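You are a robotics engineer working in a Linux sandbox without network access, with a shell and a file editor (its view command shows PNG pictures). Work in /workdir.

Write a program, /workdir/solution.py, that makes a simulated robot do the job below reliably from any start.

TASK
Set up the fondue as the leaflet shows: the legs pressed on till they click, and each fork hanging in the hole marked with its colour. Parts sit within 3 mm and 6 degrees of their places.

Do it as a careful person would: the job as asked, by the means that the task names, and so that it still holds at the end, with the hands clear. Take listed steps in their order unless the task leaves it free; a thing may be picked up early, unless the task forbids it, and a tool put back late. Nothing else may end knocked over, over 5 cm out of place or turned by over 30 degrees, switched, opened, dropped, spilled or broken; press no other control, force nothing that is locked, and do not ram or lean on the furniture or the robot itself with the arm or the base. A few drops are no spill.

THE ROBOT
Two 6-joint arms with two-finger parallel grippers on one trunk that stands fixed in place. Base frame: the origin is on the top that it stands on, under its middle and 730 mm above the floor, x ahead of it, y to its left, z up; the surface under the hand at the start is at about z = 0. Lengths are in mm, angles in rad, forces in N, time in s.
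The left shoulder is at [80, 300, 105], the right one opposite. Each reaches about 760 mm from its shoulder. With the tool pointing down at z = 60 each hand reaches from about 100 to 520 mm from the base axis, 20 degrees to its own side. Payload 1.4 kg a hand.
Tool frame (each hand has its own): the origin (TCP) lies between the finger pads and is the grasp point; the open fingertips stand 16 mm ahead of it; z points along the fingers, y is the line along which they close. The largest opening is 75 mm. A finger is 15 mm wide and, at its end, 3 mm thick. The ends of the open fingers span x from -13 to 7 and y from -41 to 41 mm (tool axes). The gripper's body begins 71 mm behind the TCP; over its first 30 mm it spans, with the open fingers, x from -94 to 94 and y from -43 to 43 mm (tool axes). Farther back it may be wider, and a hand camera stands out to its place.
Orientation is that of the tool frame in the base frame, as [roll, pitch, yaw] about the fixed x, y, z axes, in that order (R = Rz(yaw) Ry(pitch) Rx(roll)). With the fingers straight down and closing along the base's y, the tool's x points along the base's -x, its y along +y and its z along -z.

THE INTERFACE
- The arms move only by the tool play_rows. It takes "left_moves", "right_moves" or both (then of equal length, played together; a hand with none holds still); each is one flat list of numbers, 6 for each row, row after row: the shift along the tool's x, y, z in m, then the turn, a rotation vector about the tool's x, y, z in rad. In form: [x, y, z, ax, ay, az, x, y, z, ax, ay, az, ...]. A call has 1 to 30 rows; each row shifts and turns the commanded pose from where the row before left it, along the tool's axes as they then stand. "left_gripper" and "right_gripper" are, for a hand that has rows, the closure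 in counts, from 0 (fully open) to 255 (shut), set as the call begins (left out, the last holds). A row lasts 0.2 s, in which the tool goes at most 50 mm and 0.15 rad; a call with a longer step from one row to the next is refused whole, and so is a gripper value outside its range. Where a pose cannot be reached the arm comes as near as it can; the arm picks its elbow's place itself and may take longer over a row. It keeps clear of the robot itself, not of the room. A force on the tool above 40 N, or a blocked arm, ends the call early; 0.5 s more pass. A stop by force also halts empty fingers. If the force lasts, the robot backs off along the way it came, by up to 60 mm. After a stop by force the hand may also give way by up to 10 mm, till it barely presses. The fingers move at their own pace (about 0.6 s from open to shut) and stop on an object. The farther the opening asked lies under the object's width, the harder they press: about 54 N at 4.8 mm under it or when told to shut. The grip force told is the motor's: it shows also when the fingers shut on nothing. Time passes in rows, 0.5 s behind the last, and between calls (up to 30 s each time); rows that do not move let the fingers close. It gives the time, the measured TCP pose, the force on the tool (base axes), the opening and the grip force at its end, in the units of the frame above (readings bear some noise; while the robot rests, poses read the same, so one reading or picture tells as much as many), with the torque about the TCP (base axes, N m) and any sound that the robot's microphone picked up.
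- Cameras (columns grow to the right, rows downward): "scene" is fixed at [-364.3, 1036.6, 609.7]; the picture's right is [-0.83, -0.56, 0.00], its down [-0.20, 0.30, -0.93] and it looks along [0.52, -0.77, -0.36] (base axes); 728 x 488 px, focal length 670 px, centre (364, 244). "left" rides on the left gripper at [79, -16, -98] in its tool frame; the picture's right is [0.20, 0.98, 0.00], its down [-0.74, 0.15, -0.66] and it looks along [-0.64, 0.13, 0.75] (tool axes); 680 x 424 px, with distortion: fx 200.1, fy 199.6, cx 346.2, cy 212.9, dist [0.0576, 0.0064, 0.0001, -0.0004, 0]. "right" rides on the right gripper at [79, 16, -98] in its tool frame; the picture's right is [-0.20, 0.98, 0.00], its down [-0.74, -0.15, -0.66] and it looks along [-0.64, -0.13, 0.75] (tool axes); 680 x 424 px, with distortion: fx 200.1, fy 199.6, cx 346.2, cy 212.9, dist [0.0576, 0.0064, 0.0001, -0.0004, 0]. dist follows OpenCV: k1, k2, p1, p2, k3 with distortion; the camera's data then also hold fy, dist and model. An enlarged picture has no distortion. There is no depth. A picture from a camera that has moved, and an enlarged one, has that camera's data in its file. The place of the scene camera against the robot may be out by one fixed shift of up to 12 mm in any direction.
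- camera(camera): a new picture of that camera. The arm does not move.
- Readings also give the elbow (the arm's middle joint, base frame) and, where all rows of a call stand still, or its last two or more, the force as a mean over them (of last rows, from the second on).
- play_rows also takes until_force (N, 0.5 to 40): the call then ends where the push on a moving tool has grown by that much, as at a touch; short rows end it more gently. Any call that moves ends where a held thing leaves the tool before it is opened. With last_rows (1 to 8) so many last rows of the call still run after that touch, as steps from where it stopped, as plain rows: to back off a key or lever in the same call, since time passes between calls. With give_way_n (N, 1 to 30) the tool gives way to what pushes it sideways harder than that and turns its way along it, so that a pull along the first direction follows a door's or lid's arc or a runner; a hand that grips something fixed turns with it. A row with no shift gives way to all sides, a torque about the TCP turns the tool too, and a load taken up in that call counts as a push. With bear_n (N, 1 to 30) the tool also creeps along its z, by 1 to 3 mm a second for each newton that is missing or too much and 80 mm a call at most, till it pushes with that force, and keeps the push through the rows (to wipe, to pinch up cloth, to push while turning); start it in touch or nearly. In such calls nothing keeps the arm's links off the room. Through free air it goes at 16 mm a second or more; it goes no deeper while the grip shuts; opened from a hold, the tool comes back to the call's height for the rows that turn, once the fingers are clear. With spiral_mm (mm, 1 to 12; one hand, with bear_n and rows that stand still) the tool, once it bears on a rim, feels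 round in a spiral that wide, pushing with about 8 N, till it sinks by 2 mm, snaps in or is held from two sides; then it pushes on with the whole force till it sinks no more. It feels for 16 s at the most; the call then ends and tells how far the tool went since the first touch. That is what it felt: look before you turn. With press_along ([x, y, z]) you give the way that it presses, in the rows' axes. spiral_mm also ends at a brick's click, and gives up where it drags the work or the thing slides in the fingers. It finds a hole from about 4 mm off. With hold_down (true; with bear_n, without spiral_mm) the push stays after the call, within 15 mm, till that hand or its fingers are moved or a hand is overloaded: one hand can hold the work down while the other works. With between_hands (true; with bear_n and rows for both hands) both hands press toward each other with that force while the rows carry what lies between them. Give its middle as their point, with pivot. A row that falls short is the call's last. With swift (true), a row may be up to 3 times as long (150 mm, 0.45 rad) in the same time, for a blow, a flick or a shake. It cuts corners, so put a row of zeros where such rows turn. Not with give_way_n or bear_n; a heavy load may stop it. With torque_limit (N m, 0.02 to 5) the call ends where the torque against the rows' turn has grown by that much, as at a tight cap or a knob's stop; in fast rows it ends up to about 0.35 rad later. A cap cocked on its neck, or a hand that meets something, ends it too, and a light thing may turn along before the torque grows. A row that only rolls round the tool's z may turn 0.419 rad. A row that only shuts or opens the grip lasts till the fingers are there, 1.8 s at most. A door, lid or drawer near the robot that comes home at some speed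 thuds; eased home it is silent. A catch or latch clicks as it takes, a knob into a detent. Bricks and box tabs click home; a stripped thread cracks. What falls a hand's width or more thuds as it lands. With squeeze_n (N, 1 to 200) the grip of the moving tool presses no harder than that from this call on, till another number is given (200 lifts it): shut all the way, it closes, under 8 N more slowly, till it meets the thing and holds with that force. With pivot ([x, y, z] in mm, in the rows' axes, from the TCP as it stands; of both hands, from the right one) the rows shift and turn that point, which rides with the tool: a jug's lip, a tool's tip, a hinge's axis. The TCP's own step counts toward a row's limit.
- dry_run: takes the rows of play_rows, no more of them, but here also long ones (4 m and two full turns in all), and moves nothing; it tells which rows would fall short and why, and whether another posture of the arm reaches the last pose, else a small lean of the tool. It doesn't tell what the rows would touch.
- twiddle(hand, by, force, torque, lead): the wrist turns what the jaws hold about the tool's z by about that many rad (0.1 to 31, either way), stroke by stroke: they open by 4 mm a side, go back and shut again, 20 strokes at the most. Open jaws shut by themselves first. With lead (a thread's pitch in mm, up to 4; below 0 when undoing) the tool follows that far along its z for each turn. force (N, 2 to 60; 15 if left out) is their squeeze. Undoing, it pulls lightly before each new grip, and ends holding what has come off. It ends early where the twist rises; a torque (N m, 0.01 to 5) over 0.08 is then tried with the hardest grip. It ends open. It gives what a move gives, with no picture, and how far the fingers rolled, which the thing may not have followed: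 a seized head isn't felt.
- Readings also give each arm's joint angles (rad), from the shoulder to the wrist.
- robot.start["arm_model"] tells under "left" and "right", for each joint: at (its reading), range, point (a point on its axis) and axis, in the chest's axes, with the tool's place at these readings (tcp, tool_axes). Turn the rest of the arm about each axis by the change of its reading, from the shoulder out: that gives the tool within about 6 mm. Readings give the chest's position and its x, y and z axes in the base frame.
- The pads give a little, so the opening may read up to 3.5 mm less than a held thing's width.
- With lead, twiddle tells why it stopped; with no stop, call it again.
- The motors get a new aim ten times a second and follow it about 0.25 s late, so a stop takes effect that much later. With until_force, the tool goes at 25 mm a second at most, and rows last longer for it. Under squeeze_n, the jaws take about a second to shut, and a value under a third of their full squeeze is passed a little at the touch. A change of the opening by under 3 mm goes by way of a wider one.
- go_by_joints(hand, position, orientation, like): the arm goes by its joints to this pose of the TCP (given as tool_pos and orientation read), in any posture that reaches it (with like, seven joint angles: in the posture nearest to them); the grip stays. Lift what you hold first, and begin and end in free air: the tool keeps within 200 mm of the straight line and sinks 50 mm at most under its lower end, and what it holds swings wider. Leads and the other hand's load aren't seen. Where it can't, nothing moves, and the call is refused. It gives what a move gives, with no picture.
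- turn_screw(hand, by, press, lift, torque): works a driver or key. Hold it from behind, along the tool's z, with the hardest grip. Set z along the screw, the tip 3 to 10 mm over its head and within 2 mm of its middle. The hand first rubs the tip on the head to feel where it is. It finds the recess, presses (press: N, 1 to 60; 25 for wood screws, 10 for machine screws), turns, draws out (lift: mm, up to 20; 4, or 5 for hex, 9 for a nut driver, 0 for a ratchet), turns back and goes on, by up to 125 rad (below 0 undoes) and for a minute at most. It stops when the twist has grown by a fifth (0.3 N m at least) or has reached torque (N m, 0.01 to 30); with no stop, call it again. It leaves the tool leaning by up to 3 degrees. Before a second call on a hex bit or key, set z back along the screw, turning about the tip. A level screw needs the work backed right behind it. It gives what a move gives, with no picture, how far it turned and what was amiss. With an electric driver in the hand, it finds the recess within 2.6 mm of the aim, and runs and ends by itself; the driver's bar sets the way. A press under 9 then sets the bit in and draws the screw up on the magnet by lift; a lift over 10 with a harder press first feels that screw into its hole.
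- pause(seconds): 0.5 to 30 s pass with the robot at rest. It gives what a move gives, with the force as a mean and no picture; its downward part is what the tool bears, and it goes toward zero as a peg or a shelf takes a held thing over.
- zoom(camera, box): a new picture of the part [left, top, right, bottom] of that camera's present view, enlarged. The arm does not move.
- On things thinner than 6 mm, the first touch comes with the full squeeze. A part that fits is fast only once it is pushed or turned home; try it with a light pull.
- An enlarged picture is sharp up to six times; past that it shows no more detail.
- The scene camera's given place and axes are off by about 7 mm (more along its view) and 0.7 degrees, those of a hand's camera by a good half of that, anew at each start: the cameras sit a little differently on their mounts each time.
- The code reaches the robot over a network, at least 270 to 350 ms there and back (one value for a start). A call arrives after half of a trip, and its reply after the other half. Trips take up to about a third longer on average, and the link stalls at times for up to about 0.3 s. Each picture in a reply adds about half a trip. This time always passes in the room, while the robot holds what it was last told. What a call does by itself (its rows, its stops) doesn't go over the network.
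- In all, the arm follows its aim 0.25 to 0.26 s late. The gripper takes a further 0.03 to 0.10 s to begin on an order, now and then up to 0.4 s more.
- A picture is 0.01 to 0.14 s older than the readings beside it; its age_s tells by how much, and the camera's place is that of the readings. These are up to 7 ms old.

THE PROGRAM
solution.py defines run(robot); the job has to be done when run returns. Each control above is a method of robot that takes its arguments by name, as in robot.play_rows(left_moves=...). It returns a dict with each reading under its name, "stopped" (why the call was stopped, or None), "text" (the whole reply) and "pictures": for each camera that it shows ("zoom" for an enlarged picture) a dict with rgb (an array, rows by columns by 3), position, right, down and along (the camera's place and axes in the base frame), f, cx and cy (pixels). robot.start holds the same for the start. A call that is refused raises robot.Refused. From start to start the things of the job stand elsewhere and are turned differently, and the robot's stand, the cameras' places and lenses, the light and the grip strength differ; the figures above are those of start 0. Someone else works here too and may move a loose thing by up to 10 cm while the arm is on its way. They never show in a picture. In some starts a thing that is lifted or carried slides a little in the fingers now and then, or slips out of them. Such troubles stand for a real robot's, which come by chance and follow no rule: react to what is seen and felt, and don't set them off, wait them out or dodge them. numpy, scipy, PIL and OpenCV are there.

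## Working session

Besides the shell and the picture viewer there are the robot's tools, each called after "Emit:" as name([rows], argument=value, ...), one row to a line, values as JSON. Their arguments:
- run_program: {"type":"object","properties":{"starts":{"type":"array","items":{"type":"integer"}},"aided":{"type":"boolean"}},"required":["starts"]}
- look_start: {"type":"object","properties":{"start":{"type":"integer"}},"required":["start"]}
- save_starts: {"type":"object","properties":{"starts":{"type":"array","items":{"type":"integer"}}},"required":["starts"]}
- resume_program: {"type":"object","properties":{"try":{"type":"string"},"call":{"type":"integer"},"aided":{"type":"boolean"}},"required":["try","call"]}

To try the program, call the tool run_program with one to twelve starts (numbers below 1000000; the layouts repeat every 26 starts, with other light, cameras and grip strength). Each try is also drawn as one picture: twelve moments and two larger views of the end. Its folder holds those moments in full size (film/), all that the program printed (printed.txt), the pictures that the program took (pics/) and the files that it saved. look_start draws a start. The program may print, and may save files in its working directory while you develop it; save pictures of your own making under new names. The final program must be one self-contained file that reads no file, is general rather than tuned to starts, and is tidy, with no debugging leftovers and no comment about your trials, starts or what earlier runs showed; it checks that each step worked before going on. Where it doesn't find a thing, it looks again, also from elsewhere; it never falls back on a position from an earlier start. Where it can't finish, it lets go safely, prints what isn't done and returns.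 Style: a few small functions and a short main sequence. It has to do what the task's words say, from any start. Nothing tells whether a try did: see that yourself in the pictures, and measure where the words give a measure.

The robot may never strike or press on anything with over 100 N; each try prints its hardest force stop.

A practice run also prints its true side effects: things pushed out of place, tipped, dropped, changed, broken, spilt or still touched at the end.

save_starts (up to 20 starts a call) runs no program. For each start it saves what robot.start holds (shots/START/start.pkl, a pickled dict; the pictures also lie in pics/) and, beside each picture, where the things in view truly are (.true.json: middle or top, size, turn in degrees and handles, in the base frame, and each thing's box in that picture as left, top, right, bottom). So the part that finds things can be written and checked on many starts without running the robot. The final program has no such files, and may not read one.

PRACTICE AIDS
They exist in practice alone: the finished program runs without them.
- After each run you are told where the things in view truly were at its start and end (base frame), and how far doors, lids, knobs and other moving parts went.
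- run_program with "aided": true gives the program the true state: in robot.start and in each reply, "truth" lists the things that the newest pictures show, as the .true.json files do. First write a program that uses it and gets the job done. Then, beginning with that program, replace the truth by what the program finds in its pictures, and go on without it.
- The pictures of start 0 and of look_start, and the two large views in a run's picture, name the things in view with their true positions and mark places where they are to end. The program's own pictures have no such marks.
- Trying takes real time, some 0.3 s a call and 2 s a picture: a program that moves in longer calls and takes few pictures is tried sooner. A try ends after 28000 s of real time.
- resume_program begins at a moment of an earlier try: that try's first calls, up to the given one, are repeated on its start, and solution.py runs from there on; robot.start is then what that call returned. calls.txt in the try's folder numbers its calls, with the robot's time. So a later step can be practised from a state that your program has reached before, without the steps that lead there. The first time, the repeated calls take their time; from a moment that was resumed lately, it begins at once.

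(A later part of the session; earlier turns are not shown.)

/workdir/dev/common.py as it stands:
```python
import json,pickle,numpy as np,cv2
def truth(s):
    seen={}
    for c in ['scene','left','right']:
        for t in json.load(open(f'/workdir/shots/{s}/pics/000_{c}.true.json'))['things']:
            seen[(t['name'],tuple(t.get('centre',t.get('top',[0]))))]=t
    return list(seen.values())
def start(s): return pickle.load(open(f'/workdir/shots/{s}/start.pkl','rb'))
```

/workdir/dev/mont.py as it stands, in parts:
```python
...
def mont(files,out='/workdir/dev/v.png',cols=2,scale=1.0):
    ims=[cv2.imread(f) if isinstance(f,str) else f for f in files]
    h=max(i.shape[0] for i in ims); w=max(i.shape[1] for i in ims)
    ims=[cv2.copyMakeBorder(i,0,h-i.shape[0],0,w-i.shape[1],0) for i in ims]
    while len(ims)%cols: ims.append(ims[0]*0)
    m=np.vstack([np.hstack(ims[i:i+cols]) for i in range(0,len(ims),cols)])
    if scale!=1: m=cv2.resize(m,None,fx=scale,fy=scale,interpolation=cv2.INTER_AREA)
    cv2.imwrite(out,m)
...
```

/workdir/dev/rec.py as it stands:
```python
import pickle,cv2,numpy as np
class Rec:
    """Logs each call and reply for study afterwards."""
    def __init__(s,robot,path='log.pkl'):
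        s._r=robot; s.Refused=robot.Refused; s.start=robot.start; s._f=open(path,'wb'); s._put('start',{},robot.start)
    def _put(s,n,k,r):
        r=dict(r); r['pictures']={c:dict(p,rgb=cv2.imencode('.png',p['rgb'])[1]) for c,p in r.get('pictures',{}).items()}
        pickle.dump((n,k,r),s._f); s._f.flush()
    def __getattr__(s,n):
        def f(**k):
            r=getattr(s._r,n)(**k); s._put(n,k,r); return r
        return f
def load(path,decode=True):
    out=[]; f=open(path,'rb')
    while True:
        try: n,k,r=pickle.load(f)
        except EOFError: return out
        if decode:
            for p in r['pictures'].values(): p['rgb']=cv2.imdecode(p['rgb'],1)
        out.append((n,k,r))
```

```bash
cd /workdir; cat dev/vis0.py; cat dev/mont.py; cat solution.py; cat dev/layouts.txt | head -80
```

```text
from kin import *
import json
from scipy.optimize import least_squares
from scipy.ndimage import gaussian_filter1d
class View:
    def __init__(s,p):
        s.rgb=p['rgb']; s.f=np.array([p['f'],p.get('fy',p['f'])]); s.c=np.array([p['cx'],p['cy']])-.5; s.k=np.array(p.get('dist',np.zeros(5)),float); s.T=campose(p)
    def proj(s,X,T=None):
        T=s.T if T is None else T
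        x=(np.asarray(X,float)-T[:3,3])@T[:3,:3]; u=x[...,:2]/x[...,2:]; r=(u*u).sum(-1,keepdims=True)
        return u*(1+s.k[0]*r+s.k[1]*r*r)*s.f+s.c
    def plane(s,uv,z):
        u=(np.asarray(uv,float)-s.c)/s.f; d=np.concatenate([u,np.ones(u.shape[:-1]+(1,))],-1)@s.T[:3,:3].T
        return s.T[:3,3]+d*((z-s.T[2,3])/d[...,2:])
def fileview(f):
    p=json.load(open(f+'.json')); p['rgb']=cv2.imread(f+'.png')[...,::-1].copy(); return View(p)
def circle(r,z,c=(0,0),n=90):
    a=np.arange(n)*2*np.pi/n; return np.c_[c[0]+r*np.cos(a),c[1]+r*np.sin(a),np.full(n,z)]
def ap(T,X): return X@T[:3,:3].T+T[:3,3]
def draw(v,sets,box=None,k=1,T=None):
    im=v.rgb[...,::-1].copy(); x0=y0=0
    if box is not None: x0,y0,x1,y1=[int(b) for b in box]; im=im[y0:y1,x0:x1]
    im=cv2.resize(im,None,fx=k,fy=k,interpolation=cv2.INTER_CUBIC)
    for X in sets:
        for u in (v.proj(X,T)-[x0,y0]+.5)*k-.5:
            u=np.round(u).astype(int)
            if 0<=u[0]<im.shape[1] and 0<=u[1]<im.shape[0]: im[u[1],u[0]]=(0,255,0)
    return im
def edges(v,img,uv,n,L,pol=0):
    t=np.arange(-L-3,L+3.01,.5); P=(uv[:,None]+n[:,None]*t[:,None]).astype(np.float32)
    pr=cv2.remap(img,P[...,0],P[...,1],cv2.INTER_LINEAR,borderMode=cv2.BORDER_REPLICATE)
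    g=gaussian_filter1d(pr,1.5,axis=1,order=1)
    g=np.linalg.norm(g,axis=2) if g.ndim==3 else (g*pol if pol else abs(g))
    i=g[:,6:-6].argmax(1)+6; r=np.arange(len(i)); a,b,c=g[r,i-1],g[r,i],g[r,i+1]
    d=t[i]+.5*np.clip((a-c)/(2*(a-2*b+c)-1e-9),-1,1); return uv+n*d[:,None],b
def normals(uv):
    t=np.roll(uv,-1,0)-np.roll(uv,1,0); n=np.c_[t[:,1],-t[:,0]]; n/=np.linalg.norm(n,axis=1)[:,None]
    return n*np.sign(((uv-uv.mean(0))*n).sum())
def solid(prof,c=(0,0),n=48): return np.vstack([circle(r,z,c,n) for r,z in prof])
def outline(v,X,T,step):
    uv=v.proj(X,T); h=cv2.convexHull(uv.astype(np.float32),returnPoints=False).ravel(); h=np.r_[h,h[0]]
    s=np.r_[0,np.cumsum(np.linalg.norm(np.diff(uv[h],axis=0),axis=1))]; t=np.linspace(0,s[-1],max(12,int(s[-1]/step)),endpoint=False)
    Y=np.c_[[np.interp(t,s,X[h,i]) for i in range(3)]].T
    return Y,normals(v.proj(Y,T))
import sys,cv2,numpy as np
def mont(files,out='/workdir/dev/v.png',cols=2,scale=1.0):
    ims=[cv2.imread(f) if isinstance(f,str) else f for f in files]
    h=max(i.shape[0] for i in ims); w=max(i.shape[1] for i in ims)
    ims=[cv2.copyMakeBorder(i,0,h-i.shape[0],0,w-i.shape[1],0) for i in ims]
    while len(ims)%cols: ims.append(ims[0]*0)
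    m=np.vstack([np.hstack(ims[i:i+cols]) for i in range(0,len(ims),cols)])
    if scale!=1: m=cv2.resize(m,None,fx=scale,fy=scale,interpolation=cv2.INTER_AREA)
    cv2.imwrite(out,m)
if __name__=='__main__':
    mont(sys.argv[3:],cols=int(sys.argv[1]),scale=float(sys.argv[2]))
import sys; sys.path.insert(0,'/workdir/dev')
from mot import *; from rec import Rec
def run(robot):
    robot=Rec(robot); s='right'; a=A(robot,s); rng=np.random.default_rng(1)
    P=np.array([400,-390,110.]); az=-.3; d=np.array([7,11,13,9,9,9])*1e-3; sg=np.array([1,1,-1,-1,-1,1])
    a.line(hand(P+[0,0,30],az,.35))
    def pr(tag): print(tag,'e',np.round(a.T()[:3,3]-a.cmd[:3,3],1),'z',a.T()[2,3],np.round((ik(s,a.T())-ik(s,a.cmd))*1e3),a.r[s+'_ft_force'])
    def dither(T,amp,rep=1,sg=sg): q=ik(s,T); a.rows([fk(s,q+sg*d*m*(-1)**k) for k,m in enumerate(amp) for _ in range(rep)]+[T])
    pr('arr')
    for i in range(3): a.rows([],10); pr('still')
    for i in range(2): a.r=robot.pause(seconds=3); pr('pause')
    for mode in ('d1','d2','d3','d4','d5','ff','ff2'):
        E=[]
        for i in range(8):
            T=hand(P+rng.uniform(-1,1,3)*(15 if i%2==0 else 3),az,.35); q=ik(s,T)
            if mode=='ff': a.line(fk(s,q+.8*d*np.sign(q-ik(s,a.T()))),step=3); a.line(T)
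            elif mode=='ff2':
                a.line(T)
                for k in range(2): e=q-ik(s,a.T()); a.line(fk(s,q+.9*d*np.sign(e)*(abs(e)>.0015)),step=2); a.line(T)
            else:
                a.line(T); dither(T,*{'d1':(np.linspace(2,.6,10),1),'d2':(np.linspace(3,.8,20),1),'d3':(np.linspace(1.7,.6,12),2),'d4':(np.linspace(2,.8,28),1),'d5':(np.linspace(2,.8,16),1,np.array([1,1,-1,1,-1,1]))}[mode])
            E.append(np.r_[a.T()[:3,3]-T[:3,3],(ik(s,a.T())-q)*1e3])
        np.set_printoptions(precision=1,suppress=True,linewidth=200); print(mode,'mean',np.mean(E,0),'std',np.std(E,0))
    a.line(hand([380,-390,100],az,0))
    for c in (0,100,180,255): a.rows([],4,right_gripper=c); robot.zoom(camera=s,box=[230,140,470,290])
    T=hand([400,-390,45],az,.35); a.line(T); dither(T,np.linspace(2,.8,16)); pr('hover')
    for z in range(40,0,-4): a.line(hand([400,-390,z],az,.35),step=2); pr('down')
    a.rows([],5); pr('hold'); a.rows([],5); pr('hold')
    a.line(T); dither(T,np.linspace(2,.8,16)); pr('after plain')
    a.line(hand([400,-390,0],az,.35),step=4,until_force=10); pr('until'); print([k for k in a.r if not k.startswith(('left_','right_'))],a.r['stopped'])
    a.line(T); dither(T,np.linspace(2,.8,16)); pr('after until'); a.cmd=a.T(); a.line(hand([400,-390,35],az,.35))
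    a.rows([],12,bear_n=15,press_along=[float(x) for x in -a.cmd[2,:3]]); pr('bear'); print({k:v for k,v in a.r.items() if not k.startswith(('left_','right_','text','chest'))})
    a.line(hand([400,-390,65],az,.35)); dither(a.cmd,np.linspace(2,.8,16)); pr('after bear'); a.cmd=a.T(); a.line(hand([400,-390,35],az,.35))
    a.rows([],3,bear_n=15,spiral_mm=4,press_along=[float(x) for x in -a.cmd[2,:3]]); pr('spiral'); print({k:v for k,v in a.r.items() if not k.startswith(('left_','right_','text','chest'))})
    a.line(hand([400,-390,65],az,.35)); dither(a.cmd,np.linspace(2,.8,16)); pr('after spiral')
== 0 cam [-364.3 1036.6  609.7] [ 0.5228 -0.7726 -0.3603] 670.4 (488, 728, 3) 200.1 (424, 680, 3) [ 0.0576  0.0064  0.0001 -0.0004  0.    ] [396.7, 295.8, 121.9] [0.1, -0.0, 105.0]
    burner cup [([432.0, -7.0, 10.0], 132.0)] {(48.0, 48.0, 19.0)}
    fondue board [([270.0, 10.0, 14.0], -90.0)] {(200.0, 200.0, 28.0)}
    fondue fork [([282.0, -143.0, 89.0], -92.0), ([194.0, -140.0, 89.0], -92.0), ([326.0, -145.0, 89.0], -92.0), ([238.0, -142.0, 89.0], -92.0)] {(14.0, 14.0, 147.0)}
    fondue leg [([216.0, 383.0, 53.0], -87.0), ([262.0, 385.0, 53.0], -87.0), ([308.0, 387.0, 53.0], -87.0), ([354.0, 389.0, 53.0], -87.0)] {(15.0, 15.0, 81.0)}
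    fondue pot [([381.0, -398.0, 35.0], -82.0)] {(199.0, 117.0, 70.0)}
    lamp slat [([404.0, 490.0, 71.0], 0.0)] {(112.0, 6.0, 127.0)}
    peg board [([285.0, 386.0, 10.0], 3.0)] {(190.0, 44.0, 20.0)}
    pot ring [([227.0, 241.0, 18.0], -93.0)] {(192.0, 192.0, 7.0)}
    ring rest [([227.0, 241.0, 7.0], -93.0)] {(102.0, 180.0, 14.0)}
    tea light [([227.0, -338.0, 8.0], 9.0)] {(38.0, 38.0, 16.0)}
== 1 cam [-931.1 -887.5 1043.4] [ 0.64   0.561 -0.525] 670.4 (488, 728, 3) 200.1 (424, 680, 3) [ 0.0576  0.0064  0.0001 -0.0004  0.    ] [396.8, 295.6, 122.4] [0.1, -0.1, 105.0]
    burner cup [([26.0, -124.0, 10.0], -97.0)] {(48.0, 48.0, 19.0)}
    fondue board [([295.0, 105.0, 14.0], -91.0)] {(200.0, 200.0, 28.0)}
    fondue fork [([206.0, -67.0, 89.0], -98.0), ([119.0, -55.0, 89.0], -98.0), ([250.0, -72.0, 89.0], -98.0), ([163.0, -61.0, 89.0], -98.0)] {(14.0, 14.0, 147.0)}
    fondue leg [([155.0, 484.0, 53.0], -85.0), ([201.0, 487.0, 53.0], -85.0), ([293.0, 495.0, 53.0], -85.0)] {(15.0, 15.0, 81.0)}
    fondue pot [([509.0, -251.0, 35.0], -40.0)] {(199.0, 117.0, 70.0)}
    leaflet [([607.0, 133.0, 133.0], -95.0)] {(420.0, 193.0, 265.0)}
    peg board [([224.0, 489.0, 10.0], 5.0)] {(190.0, 44.0, 20.0)}
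    pot ring [([348.0, 336.0, 18.0], -95.0)] {(192.0, 192.0, 7.0)}
    ring rest [([348.0, 336.0, 7.0], -95.0)] {(102.0, 180.0, 14.0)}
    sample sign [([390.0, -495.0, 20.0], -90.0)] {(120.0, 40.0, 40.0)}
    tea light [([348.0, -249.0, 8.0], 155.0)] {(38.0, 38.0, 16.0)}
== 2 cam [  57.5   10.7 1145.9] [ 0.102   0.1142 -0.9882] 609.1 (488, 728, 3) 200.1 (424, 680, 3) [ 0.0576  0.0064  0.0001 -0.0004  0.    ] [397.2, 295.8, 121.8] [0.0, 0.2, 105.1]
    burner cup [([414.0, -1.0, 10.0], 27.0)] {(48.0, 48.0, 19.0)}
    fondue board [([263.0, 61.0, 14.0], -89.0)] {(200.0, 200.0, 28.0)}
    fondue fork [([329.0, -111.0, 89.0], -88.0), ([241.0, -115.0, 89.0], -88.0), ([373.0, -110.0, 89.0], -88.0), ([285.0, -113.0, 89.0], -88.0)] {(14.0, 14.0, 147.0)}
    fondue leg [([145.0, 429.0, 53.0], -85.0), ([282.0, 441.0, 53.0], -85.0)] {(15.0, 15.0, 81.0)}
    fondue pot [([362.0, -289.0, 35.0], 130.0)] {(199.0, 117.0, 70.0)}
    fork holder [([307.0, -112.0, 43.0], 2.0)] {(196.0, 60.0, 86.0)}
    lamp slat [([404.0, 540.0, 71.0], 0.0)] {(112.0, 6.0, 127.0)}
    peg board [([213.0, 435.0, 10.0], 5.0)] {(190.0, 44.0, 20.0)}
    pot ring [([297.0, 282.0, 18.0], -93.0)] {(192.0, 192.0, 7.0)}
    ring rest [([297.0, 282.0, 7.0], -93.0)] {(102.0, 180.0, 14.0)}
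    sample sign [([390.0, -545.0, 20.0], -90.0)] {(120.0, 40.0, 40.0)}
    tea light [([129.0, -239.0, 8.0], -79.0)] {(38.0, 38.0, 16.0)}
== 3 cam [-570.3  888.4  883.6] [ 0.5942 -0.5728 -0.5646] 670.4 (488, 728, 3) 200.1 (424, 680, 3) [ 0.0576  0.0064  0.0001 -0.0004  0.    ] [397.3, 295.8, 122.1] [0.0, 0.0, 105.0]
    burner cup [([34.0, -124.0, 10.0], 99.0)] {(48.0, 48.0, 19.0)}
    fondue board [([277.0, 97.0, 14.0], -90.0)] {(200.0, 200.0, 28.0)}
    fondue fork [([319.0, -52.0, 89.0], -89.0), ([231.0, -54.0, 89.0], -89.0), ([363.0, -51.0, 89.0], -89.0), ([275.0, -53.0, 89.0], -89.0)] {(14.0, 14.0, 147.0)}
    fondue leg [([116.0, 480.0, 53.0], -88.0), ([162.0, 482.0, 53.0], -88.0), ([208.0, 484.0, 53.0], -88.0), ([254.0, 485.0, 53.0], -88.0)] {(15.0, 15.0, 81.0)}
    fondue pot [([354.0, -194.0, 35.0], -1.0)] {(199.0, 117.0, 70.0)}
    fork holder [([297.0, -52.0, 43.0], 1.0)] {(196.0, 60.0, 86.0)}
    pot ring [([248.0, 325.0, 18.0], -88.0)] {(192.0, 192.0, 7.0)}
    ring rest [([248.0, 325.0, 7.0], -88.0)] {(102.0, 180.0, 14.0)}
    sample sign [([390.0, -495.0, 20.0], -90.0)] {(120.0, 40.0, 40.0)}
    tea light [([144.0, -230.0, 8.0], 124.0)] {(38.0, 38.0, 16.0)}
== 4 cam [-142.7  457.3 1412.6] [ 0.2487 -0.1816 -0.9514] 670.4 (488, 728, 3) 200.1 (424, 680, 3) [ 0.0576  0.0064  0.0001 -0.0004  0.    ] [397.2, 295.2, 121.2] [0.1, 0.0, 105.1]
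    burner cup [([133.0, -150.0, 10.0], -104.0)] {(48.0, 48.0, 19.0)}
    fondue board [([270.0, 110.0, 14.0], -90.0)] {(200.0, 200.0, 28.0)}
    fondue fork [([312.0, -40.0, 89.0], -90.0), ([224.0, -40.0, 89.0], -90.0), ([356.0, -40.0, 89.0], -90.0), ([268.0, -40.0, 89.0], -90.0)] {(14.0, 14.0, 147.0)}
    fondue leg [([225.0, 522.0, 53.0], -98.0), ([271.0, 516.0, 53.0], -98.0), ([316.0, 510.0, 53.0], -98.0), ([362.0, 504.0, 53.0], -98.0)] {(15.0, 15.0, 81.0)}
    fondue pot [([430.0, -227.0, 35.0], 99.0)] {(199.0, 117.0, 70.0)}
    leaflet [([588.0, 181.0, 133.0], -103.0)] {(420.0, 193.0, 265.0)}
    pot ring [([262.0, 334.0, 18.0], -83.0)] {(192.0, 192.0, 7.0)}
    ring rest [([262.0, 334.0, 7.0], -83.0)] {(102.0, 180.0, 14.0)}
    sample sign [([390.0, -495.0, 20.0], -90.0)] {(120.0, 40.0, 40.0)}
    tea light [([297.0, -188.0, 8.0], 138.0)] {(38.0, 38.0, 16.0)}
== 5 cam [-206.1 -412.6  963.7] [ 0.4367  0.3879 -0.8117] 646.8 (488, 728, 3) 200.1 (424, 680, 3) [ 0.0576  0.0064  0.0001 -0.0004  0.    ] [396.0, 295.5, 121.3] [-0.0, 0.2, 104.9]
    burner cup [([15.0, -103.0, 10.0], -99.0)] {(48.0, 48.0, 19.0)}
    fondue board [([233.0, 12.0, 14.0], -101.0)] {(200.0, 200.0, 28.0)}
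    fondue fork [([332.0, -159.0, 89.0], -87.0), ([244.0, -163.0, 89.0], -87.0), ([376.0, -157.0, 89.0], -87.0), ([288.0, -161.0, 89.0], -87.0)] {(14.0, 14.0, 147.0)}
    fondue leg [([199.0, 400.0, 53.0], -95.0), ([245.0, 396.0, 53.0], -95.0), ([291.0, 392.0, 53.0], -95.0), ([337.0, 388.0, 53.0], -95.0)] {(15.0, 15.0, 81.0)}
    fondue pot [([331.0, -348.0, 35.0], -111.0)] {(199.0, 117.0, 70.0)}
    fork holder [([310.0, -160.0, 43.0], 3.0)] {(196.0, 60.0, 86.0)}
    peg board [([268.0, 394.0, 10.0], -5.0)] {(190.0, 44.0, 20.0)}
    pot ring [([291.0, 245.0, 18.0], -92.0)] {(192.0, 192.0, 7.0)}
    ring rest [([291.0, 245.0, 7.0], -92.0)] {(102.0, 180.0, 14.0)}
    tea light [([123.0, -216.0, 8.0], 71.0)] {(38.0, 38.0, 16.0)}
== 6 cam [-173.2  939.  1067.2] [ 0.3191 -0.609  -0.7262] 670.4 (488, 728, 3) 200.1 (424, 680, 3) [ 0.0576  0.0064  0.0001 -0.0004  0.    ] [396.8, 295.5, 120.7] [-0.1, 0.0, 105.0]
    burner cup [([417.0, 45.0, 10.0], 104.0)] {(48.0, 48.0, 19.0)}
    fondue board [([227.0, 114.0, 14.0], -92.0)] {(200.0, 200.0, 28.0)}
    fondue fork [([319.0, -54.0, 89.0], -88.0), ([231.0, -57.0, 89.0], -88.0), ([363.0, -52.0, 89.0], -88.0), ([275.0, -55.0, 89.0], -88.0)] {(14.0, 14.0, 147.0)}
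    fondue leg [([247.0, 521.0, 53.0], -89.0), ([293.0, 522.0, 53.0], -89.0), ([339.0, 523.0, 53.0], -89.0), ([385.0, 524.0, 53.0], -89.0)] {(15.0, 15.0, 81.0)}
    fondue pot [([386.0, -206.0, 35.0], -21.0)] {(199.0, 117.0, 70.0)}
    leaflet [([601.0, 162.0, 133.0], -91.0)] {(420.0, 193.0, 265.0)}
    pot ring [([257.0, 348.0, 18.0], -91.0)] {(192.0, 192.0, 7.0)}
    ring rest [([257.0, 348.0, 7.0], -91.0)] {(102.0, 180.0, 14.0)}
    sample sign [([390.0, -495.0, 20.0], -90.0)] {(120.0, 40.0, 40.0)}
    tea light [([31.0, -177.0, 8.0], -160.0)] {(38.0, 38.0, 16.0)}
```

```bash
cd /workdir; ls runs/*/ | head -80; for r in runs/*; do echo $r $(ls $r/pics | wc -l); done; python3 - <<'E'
import sys; sys.path.insert(0,'dev')
from common import *
for s in range(26):
    T=truth(s); o=[]
    for n in ['fondue board','pot ring','peg board','fork holder','fondue pot','burner cup','tea light','leaflet']:
        t=[x for x in T if x['name']==n]
        if t: o.append('%s(%d,%d,%d)'%(n.split()[-1][:4],*t[0]['centre'][:2],t[0].get('yaw',t[0].get('turn',0))))
    print(s,' '.join(o))
print(truth(0)[:6])
E
```

```text
runs/002_start1/:
pics

runs/004_start11/:
calls.txt
film
film.png
pics
printed.txt
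solution.py

runs/005_start5/:
calls.txt
film
film.png
log.pkl
pics
printed.txt
solution.py

runs/006_start25/:
calls.txt
film
film.png
log.pkl
pics
printed.txt
solution.py

runs/007_start23/:
calls.txt
film
film.png
log.pkl
pics
printed.txt
solution.py

runs/008_start11/:
calls.txt
film
film.png
log.pkl
pics
printed.txt
solution.py
runs/002_start1 6
runs/004_start11 30
runs/005_start5 108
runs/006_start25 36
runs/007_start23 128
runs/008_start11 14
0 boar(270,10,-90) ring(227,241,-93) boar(285,386,3) pot(381,-398,-82) cup(432,-7,132) ligh(227,-338,9)
1 boar(295,105,-91) ring(348,336,-95) boar(224,489,5) pot(509,-251,-40) cup(26,-124,-97) ligh(348,-249,155) leaf(607,133,-95)
2 boar(263,61,-89) ring(297,282,-93) boar(213,435,5) hold(307,-112,2) pot(362,-289,130) cup(414,-1,27) ligh(129,-239,-79)
3 boar(277,97,-90) ring(248,325,-88) hold(297,-52,1) pot(354,-194,-1) cup(34,-124,99) ligh(144,-230,124)
4 boar(270,110,-90) ring(262,334,-83) pot(430,-227,99) cup(133,-150,-104) ligh(297,-188,138) leaf(588,181,-103)
5 boar(233,12,-101) ring(291,245,-92) boar(268,394,-5) hold(310,-160,3) pot(331,-348,-111) cup(15,-103,-99) ligh(123,-216,71)
6 boar(227,114,-92) ring(257,348,-91) pot(386,-206,-21) cup(417,45,104) ligh(31,-177,-160) leaf(601,162,-91)
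7 boar(254,106,-83) ring(270,341,-86) pot(385,-276,-7) cup(44,-170,-73) ligh(183,-153,-40) leaf(552,226,-91)
8 boar(270,110,-90) ring(315,331,-86) boar(306,518,2) hold(278,-42,-3) pot(379,-247,0) cup(230,-128,-72) ligh(110,-110,-22)
9 boar(259,60,-87) ring(240,280,-90) hold(275,-100,-2) pot(373,-293,100) cup(-12,-89,-17) ligh(456,-109,-20)
10 boar(270,110,-90) ring(243,339,-86) pot(338,-163,169) cup(134,-38,-68) ligh(285,-328,-152) leaf(566,198,-109)
11 boar(244,114,-92) ring(295,339,-96) pot(369,-165,0) cup(101,-69,-167) ligh(255,-304,104)
12 boar(257,114,-89) ring(244,329,-91) pot(327,-170,4) cup(318,-305,-37) ligh(8,-130,89) leaf(623,172,-90)
13 boar(300,8,-95) ring(337,230,-89) boar(353,398,17) hold(297,-152,-3) pot(353,-379,-163) cup(30,-113,143) ligh(148,-249,73)
14 boar(282,-491,-87) ring(370,-266,-95) pot(357,-811,149) cup(98,-831,-37) ligh(175,-825,-127)
15 boar(254,43,-88) ring(359,291,-85) pot(364,-279,-138) cup(-13,-235,-177) ligh(164,-134,-180)
16 boar(288,112,-89) ring(283,332,-94) pot(403,-225,94) cup(113,-95,69) ligh(180,-269,-11)
17 boar(270,110,-90) ring(310,331,-89) hold(227,-65,-11) pot(360,-266,-81) cup(36,-109,32) ligh(205,-303,-3)
18 boar(269,14,-92) ring(297,244,-92) pot(418,-314,15) cup(448,86,-88) ligh(135,-197,-94)
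19 boar(270,10,-90) ring(285,231,-89) hold(372,-156,11) pot(498,-317,-25) cup(271,-375,167) ligh(164,-147,56)
20 boar(286,112,-90) ring(288,330,-88) pot(346,-286,-135) cup(414,-96,1) ligh(158,-217,134) leaf(584,112,-81)
21 boar(296,104,-91) ring(268,334,-97) pot(392,-292,-57) cup(85,-81,-113) ligh(173,-165,119)
22 boar(264,4,-87) ring(239,227,-89) boar(389,410,4) hold(345,-172,10) pot(484,-341,146) cup(63,-105,163) ligh(136,-216,-40)
23 boar(281,-197,-92) ring(282,33,-88) pot(377,-535,-91) cup(224,-474,158) ligh(209,-617,-148)
24 boar(260,119,-90) ring(228,341,-97) pot(347,-298,-148) cup(256,-146,155) ligh(142,-187,-162) leaf(578,86,-103)
25 boar(270,10,-90) ring(224,223,-89) boar(370,396,2) hold(306,-154,0) pot(327,-334,71) cup(156,-331,162) ligh(171,-239,-83)
[{'name': 'fondue board', 'centre': [270.0, 10.0, 14.0], 'size': [200.0, 200.0, 28.0], 'yaw': -90.0, 'tilt': 0, 'foot_top_z': [0.0, 28.0], 'box': [682, -84, 823, -36]}, {'name': 'burner cup', 'centre': [432.0, -7.0, 10.0], 'size': [48.0, 48.0, 19.0], 'yaw': 132.0, 'tilt': 0, 'foot_top_z': [0.0, 19.0], 'box': [623, 25, 765, 111]}, {'name': 'tea light', 'centre': [227.0, -338.0, 8.0], 'size': [38.0, 38.0, 16.0], 'yaw': 9.0, 'tilt': 0, 'foot_top_z': [0.0, 17.0]}, {'name': 'pot ring', 'centre': [227.0, 241.0, 18.0], 'size': [192.0, 192.0, 7.0], 'yaw': -93.0, 'tilt': 0, 'foot_top_z': [14.0, 21.0]}, {'name': 'fondue pot', 'centre': [381.0, -398.0, 35.0], 'size': [199.0, 117.0, 70.0], 'yaw': -82.0, 'tilt': 0, 'foot_top_z': [0.0, 70.0], 'box': [129, 60, 337, 219]}, {'name': 'fondue fork', 'centre': [282.0, -143.0, 89.0], 'size': [14.0, 14.0, 147.0], 'yaw': -92.0, 'tilt': 0, 'foot_top_z': [15.0, 162.0]}]
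```

View /workdir/start0/pics/000_scene.png

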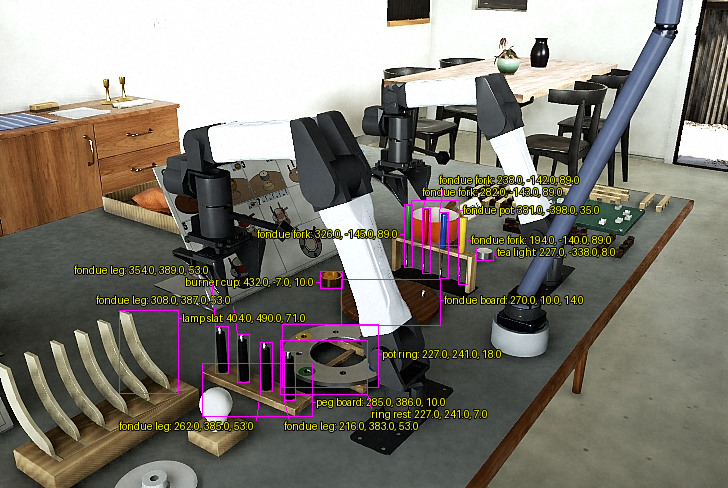

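```bash
cd /workdir; python3 - <<'E'
import sys; sys.path.insert(0,'dev')
from rec import load; from mont import mont; import numpy as np
for run in ['005_start5','006_start25','007_start23']:
    L=load(f'runs/{run}/log.pkl')
    print(run,[(i,n[0],k.get('camera','')[:1],np.round(list(r['pictures'].values())[0]['position']).astype(int).tolist()) for i,(n,k,r) in enumerate(L) if r['pictures'] and n!='start'])
E
cat runs/007_start23/solution.py | head -40
```

```text
005_start5 [(5, 'c', 'l', [282, 318, 428]), (10, 'c', 'r', [284, -317, 426]), (11, 'z', 's', [-206, -413, 964]), (12, 'z', 's', [-206, -413, 964]), (13, 'z', 's', [-206, -413, 964]), (14, 'z', 's', [-206, -413, 964]), (15, 'z', 's', [-206, -413, 964]), (16, 'z', 's', [-206, -413, 964]), (17, 'z', 's', [-206, -413, 964]), (19, 'c', 'l', [265, 211, 431]), (20, 'z', 'l', [265, 211, 431]), (22, 'c', 'l', [196, 123, 432]), (23, 'z', 'l', [196, 123, 432]), (24, 'z', 's', [-206, -413, 964]), (26, 'z', 'l', [120, 124, 273]), (28, 'z', 'l', [85, -5, 285]), (29, 'z', 's', [-206, -413, 964]), (31, 'z', 'l', [141, 68, 291]), (33, 'z', 'l', [180, 152, 289]), (35, 'z', 'l', [35, -27, 266]), (36, 'z', 's', [-206, -413, 964]), (38, 'z', 'l', [269, 110, 312]), (40, 'z', 'l', [224, 49, 339]), (42, 'z', 'l', [216, 129, 323]), (44, 'z', 'l', [66, 34, 320]), (46, 'z', 'l', [110, 25, 335]), (88, 'z', 'l', [159, 104, 267]), (90, 'z', 'l', [159, 104, 267]), (92, 'z', 'l', [159, 104, 267]), (94, 'z', 'l', [159, 104, 267]), (97, 'c', 'r', [265, -209, 429]), (98, 'z', 'r', [265, -209, 429]), (100, 'c', 'r', [197, -123, 429]), (101, 'z', 'r', [197, -123, 429]), (102, 'z', 's', [-206, -413, 964]), (105, 'z', 'r', [267, -43, 301]), (107, 'z', 'r', [133, -35, 338]), (108, 'z', 's', [-206, -413, 964]), (110, 'z', 'r', [145, -72, 291]), (112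, 'z', 'r', [44, -43, 281]), (114, 'z', 'r', [91, -7, 289]), (115, 'z', 's', [-206, -413, 964]), (117, 'z', 'r', [165, -25, 352]), (119, 'z', 'r', [254, -46, 355]), (121, 'z', 'r', [134, 91, 278]), (123, 'z', 'r', [91, -72, 266]), (125, 'z', 'r', [62, -64, 310]), (167, 'z', 'r', [162, -80, 266]), (169, 'z', 'r', [162, -80, 267]), (171, 'z', 'r', [162, -80, 267]), (173, 'z', 'r', [162, -80, 267])]
006_start25 [(4, 'z', 's', [-166, 783, 372]), (5, 'z', 's', [-166, 783, 372]), (7, 'z', 's', [-166, 783, 372]), (8, 'z', 's', [-166, 783, 372]), (10, 'z', 's', [-166, 783, 372]), (11, 'z', 's', [-166, 783, 372]), (13, 'z', 's', [-166, 783, 372]), (14, 'z', 's', [-166, 783, 372]), (15, 'z', 's', [-166, 783, 372]), (18, 'c', 'l', [-4, 282, 179]), (19, 'z', 'l', [-4, 282, 179]), (20, 'z', 'l', [-4, 282, 179]), (21, 'z', 'l', [-4, 282, 179]), (25, 'c', 'r', [167, -427, 139]), (26, 'z', 'r', [167, -427, 139])]
007_start23 [(6, 'z', 'l', [236, -24, 348]), (7, 'c', 'l', [236, -24, 348]), (8, 'z', 'l', [236, -24, 348]), (10, 'z', 'l', [348, 62, 280]), (11, 'c', 'l', [348, 62, 280]), (13, 'z', 'l', [175, 128, 268]), (14, 'c', 'l', [175, 128, 268]), (16, 'z', 'l', [134, 62, 248]), (17, 'c', 'l', [134, 62, 248]), (18, 'z', 'l', [134, 62, 248]), (20, 'z', 'l', [201, 198, 208]), (21, 'c', 'l', [201, 198, 208]), (23, 'z', 'l', [302, 168, 331]), (24, 'c', 'l', [302, 168, 331]), (25, 'z', 'l', [303, 168, 331]), (27, 'z', 'l', [262, 52, 279]), (28, 'c', 'l', [262, 52, 279]), (30, 'z', 'l', [220, 85, 298]), (31, 'c', 'l', [220, 85, 297]), (32, 'z', 'l', [220, 85, 297]), (34, 'z', 'l', [326, 152, 343]), (35, 'c', 'l', [326, 152, 343]), (36, 'z', 'l', [326, 152, 343]), (38, 'z', 'l', [261, 116, 388]), (39, 'c', 'l', [262, 116, 388]), (41, 'z', 'l', [210, -122, 226]), (42, 'c', 'l', [210, -122, 226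]), (44, 'z', 'l', [201, 80, 293]), (45, 'c', 'l', [201, 80, 293]), (47, 'z', 'l', [216, 187, 256]), (48, 'c', 'l', [216, 187, 256]), (49, 'z', 'l', [216, 187, 256]), (51, 'z', 'l', [212, -120, 287]), (52, 'c', 'l', [212, -120, 287]), (54, 'z', 'l', [285, 16, 265]), (55, 'c', 'l', [285, 16, 265]), (57, 'z', 'l', [198, 79, 272]), (58, 'c', 'l', [198, 79, 272]), (60, 'z', 'l', [133, 145, 278]), (61, 'c', 'l', [133, 145, 278]), (62, 'z', 'l', [133, 145, 278]), (64, 'z', 'l', [278, -122, 295]), (65, 'c', 'l', [278, -122, 295]), (67, 'z', 'l', [371, 166, 336]), (68, 'c', 'l', [371, 166, 336]), (70, 'z', 'l', [223, 92, 313]), (71, 'c', 'l', [223, 92, 313]), (72, 'z', 'l', [223, 92, 313]), (74, 'z', 'l', [162, 195, 269]), (75, 'c', 'l', [162, 195, 269]), (77, 'z', 'l', [135, 183, 236]), (78, 'c', 'l', [135, 183, 236]), (80, 'z', 'l', [173, -106, 232]), (81, 'c', 'l', [173, -106, 232]), (83, 'z', 'l', [83, -7, 198]), (84, 'c', 'l', [83, -7, 198]), (85, 'z', 'l', [83, -7, 198]), (87, 'z', 'l', [202, 168, 271]), (88, 'c', 'l', [202, 168, 271]), (90, 'z', 'l', [245, -71, 324]), (91, 'c', 'l', [245, -71, 324])]
import sys; sys.path.insert(0,'/workdir/dev')
from mot import *; from rec import Rec
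def run(robot):
    robot=Rec(robot); tr={t['name']:t for t in robot.start['truth']}
    B=np.array(tr['pot ring']['centre']); B2=np.array(tr['fondue board']['centre']); arms={s:A(robot,s) for s in SIGN}
    for s,a in arms.items():
        q=ik(s,a.cmd); a.joint(np.array([q[0],-.3,1.6,1.5,0,q[5]])); a.joint(np.array([-SIGN[s]*.7,-.5,1.75,1.5,0,0]))
    rng=np.random.default_rng(1)
    for s,a in arms.items():
        g=SIGN[s]; az=np.arctan2(B[1]+300*g,B[0]-60); n=0
        while n<26:
            T=hand(B*[1,1,0]+[rng.uniform(-110,110),rng.uniform(-150,90),rng.uniform(150,300)],az+rng.uniform(-1.8,1.8),rng.uniform(-.6,.6),rng.uniform(-.7,.7))
            C=T@MOUNT[s]; x=(inv(C)@np.r_[B,1])[:3]
            if margin(s,ik(s,T))<.05 or abs(x[0]/x[2])>1 or not -.6<x[1]/x[2]<-.3: continue
            n+=1; a.joint(ik(s,T),still=3); C=a.T()@MOUNT[s]; zoom_at(robot,s,C,B,130); robot.camera(camera=s)
            x=(inv(C)@np.r_[B2,1])[:3]
            if x[2]>0 and abs(x[0]/x[2])<1.3 and -.8<x[1]/x[2]<-.1: zoom_at(robot,s,C,B2,130)
        for mode in ('none','d1','d2','d3','d4','ff'):
            E=[]
            for i in range(7):
                T=hand(B*[1,1,0]+[0,0,140]+rng.uniform(-1,1,3)*(15 if i%2==0 else 3),az,.35); q=ik(s,T); d=np.array([8,11,14,10,9,9])*1e-3
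                if mode=='none': a.line(T,still=2)
                elif mode=='ff': a.line(fk(s,q+.8*d*np.sign(q-ik(s,a.T()))),still=2)
                else:
                    amp={'d1':np.linspace(2,.6,10),'d2':np.linspace(3.5,.6,16),'d3':np.linspace(1.8,.5,10),'d4':np.linspace(3,.5,28)}[mode]
                    a.line(T); P=[fk(s,q+d*m*(-1)**k) for k,m in enumerate(amp) for _ in range(2 if mode=='d3' else 1)]; a.rows(P+[T])
                E.append(np.r_[a.T()[:3,3]-T[:3,3],(ik(s,a.T())-q)*1e3])
            np.set_printoptions(precision=2,suppress=True,linewidth=200); print(s,mode,'mean',np.mean(E,0),'std',np.std(E,0))
        a.joint(np.array([-g*.7,-.5,1.75,1.5,0,0]))
```

```bash
cd /workdir; python3 - <<'E'
import sys; sys.path.insert(0,'dev')
from rec import load; from mont import mont; import numpy as np
L=load('runs/005_start5/log.pkl')
mont([list(L[i][2]['pictures'].values())[0]['rgb'][...,::-1] for i in (5,19,22,10,97,100)],cols=2)
E
```

```text
(no output)
```

View /workdir/dev/v.png

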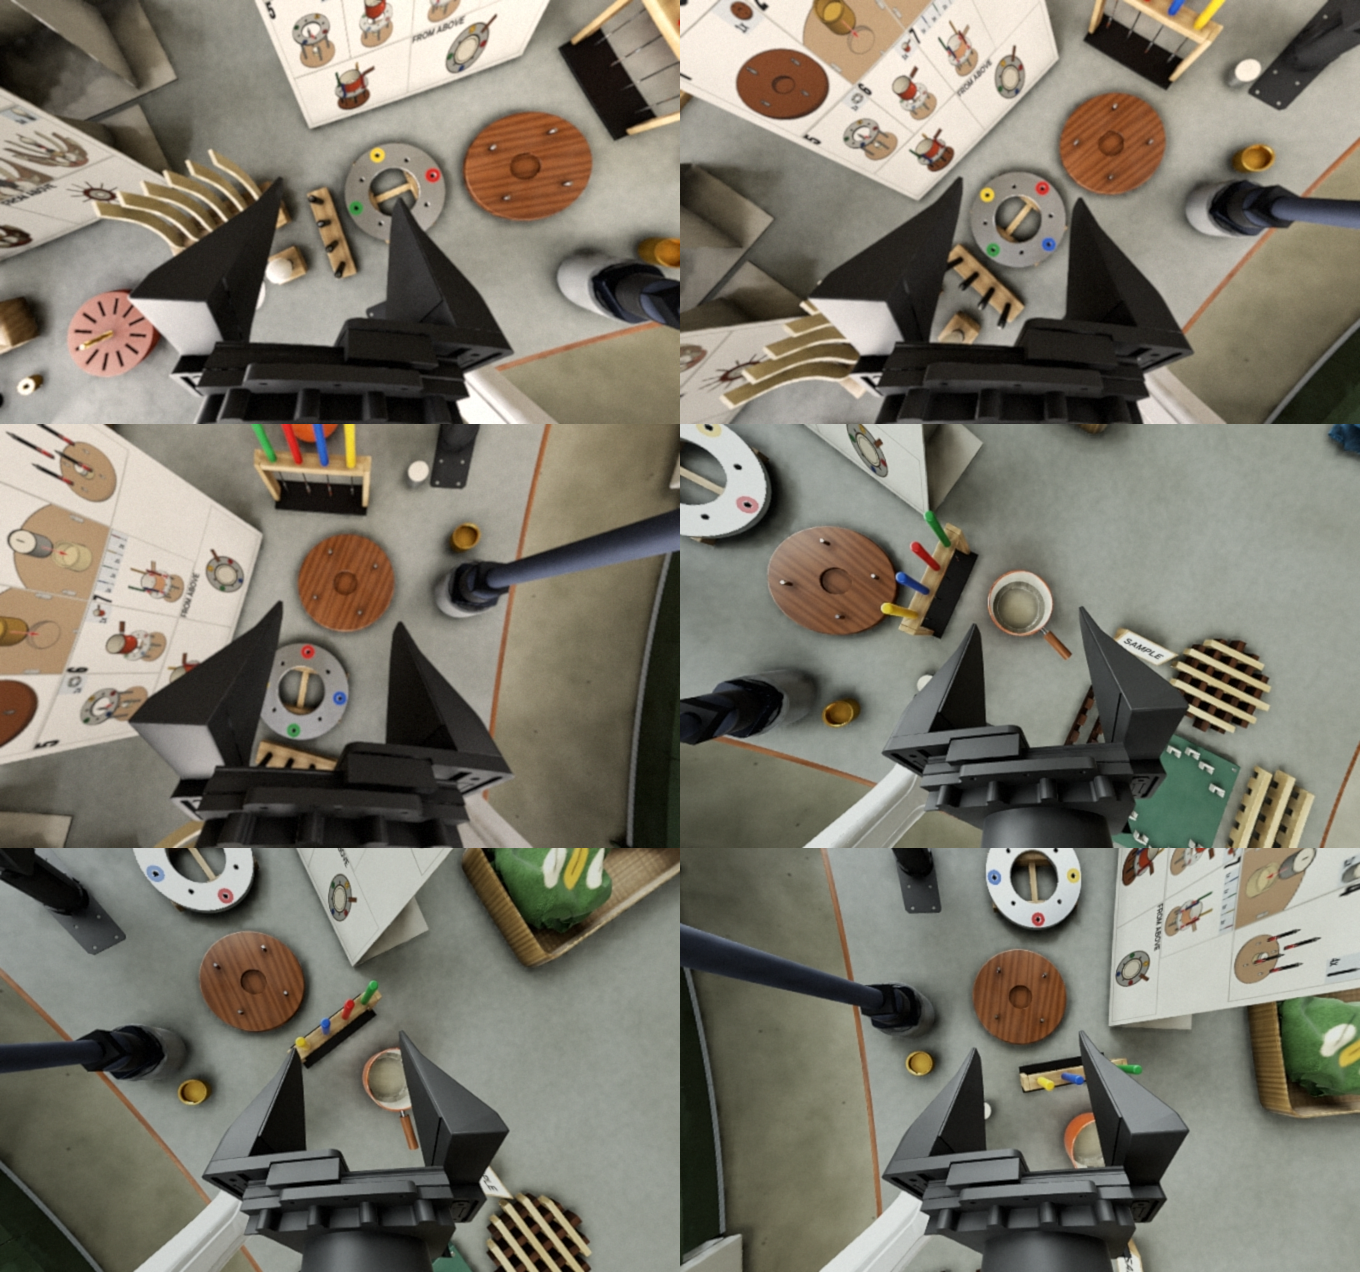

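```bash
cd /workdir; cat dev/g10.py | head -60; echo ------; cat dev/f1.py | head -50; echo -----; grep -v truth runs/008_start11/printed.txt | cut -c1-230 | head -50
```

```text
from vis0 import *; from mont import mont; from rec import load
v=fileview('../runs/004_start11/pics/001_zoom'); s=1202.4/665.5
src=np.float32([[(x-364)*s+136.3,(y-244)*s+441] for x,y in ((409,8),(620,72),(534,263),(358,179))])
a=cv2.warpPerspective(v.rgb[...,::-1].copy(),cv2.getPerspectiveTransform(src,np.float32([[0,0],[630,0],[630,445.5],[0,445.5]])),(630,446))
L=load('../runs/005_start5/log.pkl'); P=[p for n,k,r in L for p in r['pictures'].values()]
b=cv2.imread('../runs/004_start11/pics/004_zoom.png')[300:440,180:330]
t=P[9]['rgb'][...,::-1][20:466,150:600]
cv2.imwrite('v.png',np.hstack([a,cv2.resize(b,(478,446),interpolation=cv2.INTER_CUBIC),t]))
------
from vis0 import *; from common import *; from mont import mont; from rec import load
np.set_printoptions(precision=2,suppress=True,linewidth=200)
G=[]
for f in ('008_start11','005_start5','007_start23'):
    L=load(f'../runs/{f}/log.pkl'); by={}
    for i,(n,k,r) in enumerate(L):
        if 't' in r: last=r
        c=k.get('camera')
        if c in SIGN and (n=='camera' or k['box'][0] in (170,230)) and last[c+'_opening']>10: v=View(list(r['pictures'].values())[0]); by.setdefault(c,[]).append((v,inv(tool(c,last))@v.T,last[c+'_opening']))
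    G+=[g[-6:] for g in by.values()]
for s in range(0,26,2):
    d=start(s)
    for c in SIGN: v=View(d['pictures'][c]); G.append([(v,inv(tool(c,d))@v.T,75.)])
Ds=[0,10,20,32,48,62]
def lines(g,op):
    d=np.arange(2,60,1.5); out=[]
    for s in (1,-1):
        out.append((np.c_[7+0*d,s*(op/2+np.interp(d,Ds,g[:6])),16-d],s)); dd=d[d<42]
        out.append((np.c_[np.interp(dd,Ds,g[6:12]),s*(op/2+g[12]*dd+g[13]),16-dd],-s))
        y=np.linspace(.3,1.4,4); out.append((np.c_[g[14]+0*y,s*(op/2+y),16+0*y],s))
    return out
g0=np.array([1.8,3,4.1,7.5,14.5,21, -4,-13,-23,-35,-53,-80, .03,0,6]); g=g0.copy(); X=np.zeros((len(G),6))
def sample(v,T,op,g):
    Ls=lines(g,op); U=[v.proj(l,T) for l,s in Ls]; N=[]
    for u,(l,s) in zip(U,Ls): t=np.gradient(u,axis=0); n=np.c_[t[:,1],-t[:,0]]*s; N.append(n/np.linalg.norm(n,axis=1)[:,None])
    return np.vstack(U),np.vstack(N)
mv=lambda M,x:M@pose(x[:3],rot(x[3:]))
for it,Lr in enumerate((14,10,7,5,3,2,2,1.5,1.5,1.5,1.5,1.5)):
    O=[]
    for i,grp in enumerate(G):
        o=[]
        for v,M,op in grp:
            u,n=sample(v,mv(M,X[i]),op,g); e,b=edges(v,v.rgb.mean(2).astype(np.float32),u,n,Lr*v.f[0]/200,1); o.append((v,M,op,e,n,b>2))
        res=lambda x,g,o=o:np.concatenate([((v.proj(np.vstack([l for l,s in lines(g,op)]),mv(M,x))-e)*n).sum(1)[ok] for v,M,op,e,n,ok in o])
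        X[i]=least_squares(lambda x:np.r_[res(x,g),x/[8,8,14,.005,.005,.005]*.4],X[i],loss='soft_l1',f_scale=Lr/5,x_scale=[1,1,1,.002,.002,.002]).x if it>5 else np.r_[least_squares(lambda x:res(np.r_[x,0,0,0],g),X[i,:3],loss='cauchy',f_scale=Lr/5).x,0,0,0]; O.append(res)
    if it>3:
        r=least_squares(lambda g:np.r_[np.concatenate([f(x,g) for f,x in zip(O,X)]),(g-g0)*np.r_[[.3]*6,[.3]*6,10,1,1]],g,loss='cauchy',f_scale=.3); g=r.x
print(g,np.median(abs(r.fun))); print(X[:3]); print(np.median(X,0),X.std(0)*[1,1,1,57,57,57],np.percentile(X[:,:3],[0,10,90,100],axis=0).T)
v,M,op=G[0][-1]; v2,M2,op2=G[1][-1]
mont([draw(v,[l for l,s in lines(g,op)],T=mv(M,X[0])),draw(v2,[l for l,s in lines(g,op2)],T=mv(M2,X[1]))])
-----
arr e [ 0.3  1.1 -0.9] z 139.1 [ 3.  7. -6.  7. -2. -9.] [5.2, -0.5, 2.7]
still e [ 0.1  0.7 -1. ] z 139.0 [  2.   8.  -7.   8.  -2. -10.] [4.5, -0.7, 1.9]
still e [-0.   0.6 -1. ] z 139.0 [  2.   8.  -6.   8.  -2. -10.] [4.2, -0.6, 1.9]
still e [-0.1  0.6 -1.1] z 138.9 [  2.   7.  -5.   7.  -2. -10.] [3.3, -0.9, 1.9]
pause e [-0.3  0.6 -1.3] z 138.7 [ 2.  7. -5.  8. -2. -8.] [4.1, -1.2, 2.3]
pause e [-0.5  0.5 -1.3] z 138.7 [ 1.  7. -4.  7. -2. -9.] [3.1, -1.2, 1.4]
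d1 mean [-0.4  0.2 -1.2  0.3  2.6  0.9  0.9 -0.7 -2.4] std [0.5 0.4 0.4 1.2 1.8 2.3 2.  1.5 1.9]
d2 mean [-0.4  0.6 -0.2  1.9  0.8 -0.5  2.7  0.9 -0.1] std [0.6 0.4 0.8 1.1 2.  2.5 2.7 0.9 1.6]
d3 mean [-0.8  0.7 -0.6  1.8  1.   0.3  3.7  1.2  0.4] std [0.9 0.5 0.8 1.  1.8 4.6 3.  0.7 0.8]
d4 mean [ 0.   1.5 -0.   5.6  2.7 -3.7  5.6  3.8  3.2] std [0.9 0.6 0.8 2.1 2.2 3.5 2.6 1.3 2.5]
d5 mean [ 0.1  2.2 -0.4  7.3  0.9 -0.   2.   3.9  5.8] std [0.6 0.6 0.7 1.5 2.5 2.9 1.5 1.3 2.2]
ff mean [ 1.   1.9  0.5  7.1  4.4 -7.6  6.3  4.6  7. ] std [0.5 0.4 1.1 2.5 4.7 3.7 3.3 3.4 3.1]
ff2 mean [ 0.7  1.1  0.4  5.2  3.8 -6.3  5.3  5.1  5.1] std [0.8 0.5 1.  0.9 4.4 4.  1.3 1.6 1.5]
hover e [0.4 2.6 2. ] z 47.0 [ 9.  0. -9. 13.  5. 11.] [1.6, -0.9, 1.1]
down e [2.7 2.1 4.9] z 44.9 [  8.  -5. -13.  10.   3.   9.] [0.4, -1.8, 1.8]
down e [2.8 1.6 6.4] z 42.4 [  7.  -9. -14.  12.   4.   8.] [-1.1, -0.6, 1.7]
down e [2.8 1.4 5.8] z 37.8 [  7.  -6. -15.  13.   4.   8.] [-0.4, 0.4, 1.8]
down e [2.1 1.2 5.6] z 33.6 [  6. -10.  -9.   9.   4.   9.] [0.4, 1.4, 2.1]
down e [2.3 1.1 6.1] z 30.1 [  6. -11. -11.  11.   4.   8.] [0.4, -0.4, 2.3]
down e [2.2 1.4 5.8] z 25.8 [  6. -11.  -9.   9.   5.   9.] [0.7, 0.5, 1.9]
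down e [3.2 1.1 5.6] z 21.6 [  6.  -6. -15.  12.   4.   9.] [0.5, 0.3, 1.8]
down e [3.3 0.9 7.6] z 19.6 [  6.  -9. -20.  20.   4.   9.] [0.5, 0.4, 4.5]
down e [ 3.2  0.8 11.2] z 19.2 [  5. -15. -28.  34.   4.   8.] [1.8, -0.6, 8.9]
down e [ 3.2  1.1 15. ] z 19.0 [  6. -24. -34.  46.   4.   7.] [1.7, -0.4, 10.6]
hold e [ 3.2  1.1 15. ] z 19.0 [  6. -25. -31.  44.   3.   7.] [1.6, -0.5, 10.3]
hold e [ 3.2  1.1 15. ] z 19.0 [  6. -25. -31.  44.   3.   7.] [1.3, -0.6, 9.6]
after plain e [-1.1  1.9 -1.6] z 43.4 [ 7.  6. -2.  8.  9. 10.] [0.2, 0.1, -1.6]
STOP stopped in row 12 (right hand): the force on the tool changed by as much as was asked; the commanded pose now lies on the row's line, as far along as the tool got
until e [ 2.7  0.4 20.1] z 20.1 [  5. -33. -45.  68.   8.  10.] [1.2, -0.7, 0.9]
after until e [-0.6  1.9 18. ] z 63.0 [  7. -16. -57.  81.   6.   8.] [-3.1, -0.7, -0.7]
bear e [  4.4  -1.  -16.8] z 18.2 [  1.  21.  51. -97.   2.   4.] [-3.7, 2.7, 15.4]
after bear e [  1.4  -0.7 -41.1] z 23.9 [  -1.   51.  110. -165.   -0.   -2.] [-0.8, 0.3, -0.4]
spiral e [  1.8  -1.1 -16.3] z 18.7 [  5.  15.  55. -90.  17.   6.] [-5.4, 1.0, 8.7]
after spiral e [  0.6   2.3 -36.6] z 28.4 [   7.   47.   94. -135.    2.    5.] [-1.4, -0.1, -1.8]
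```

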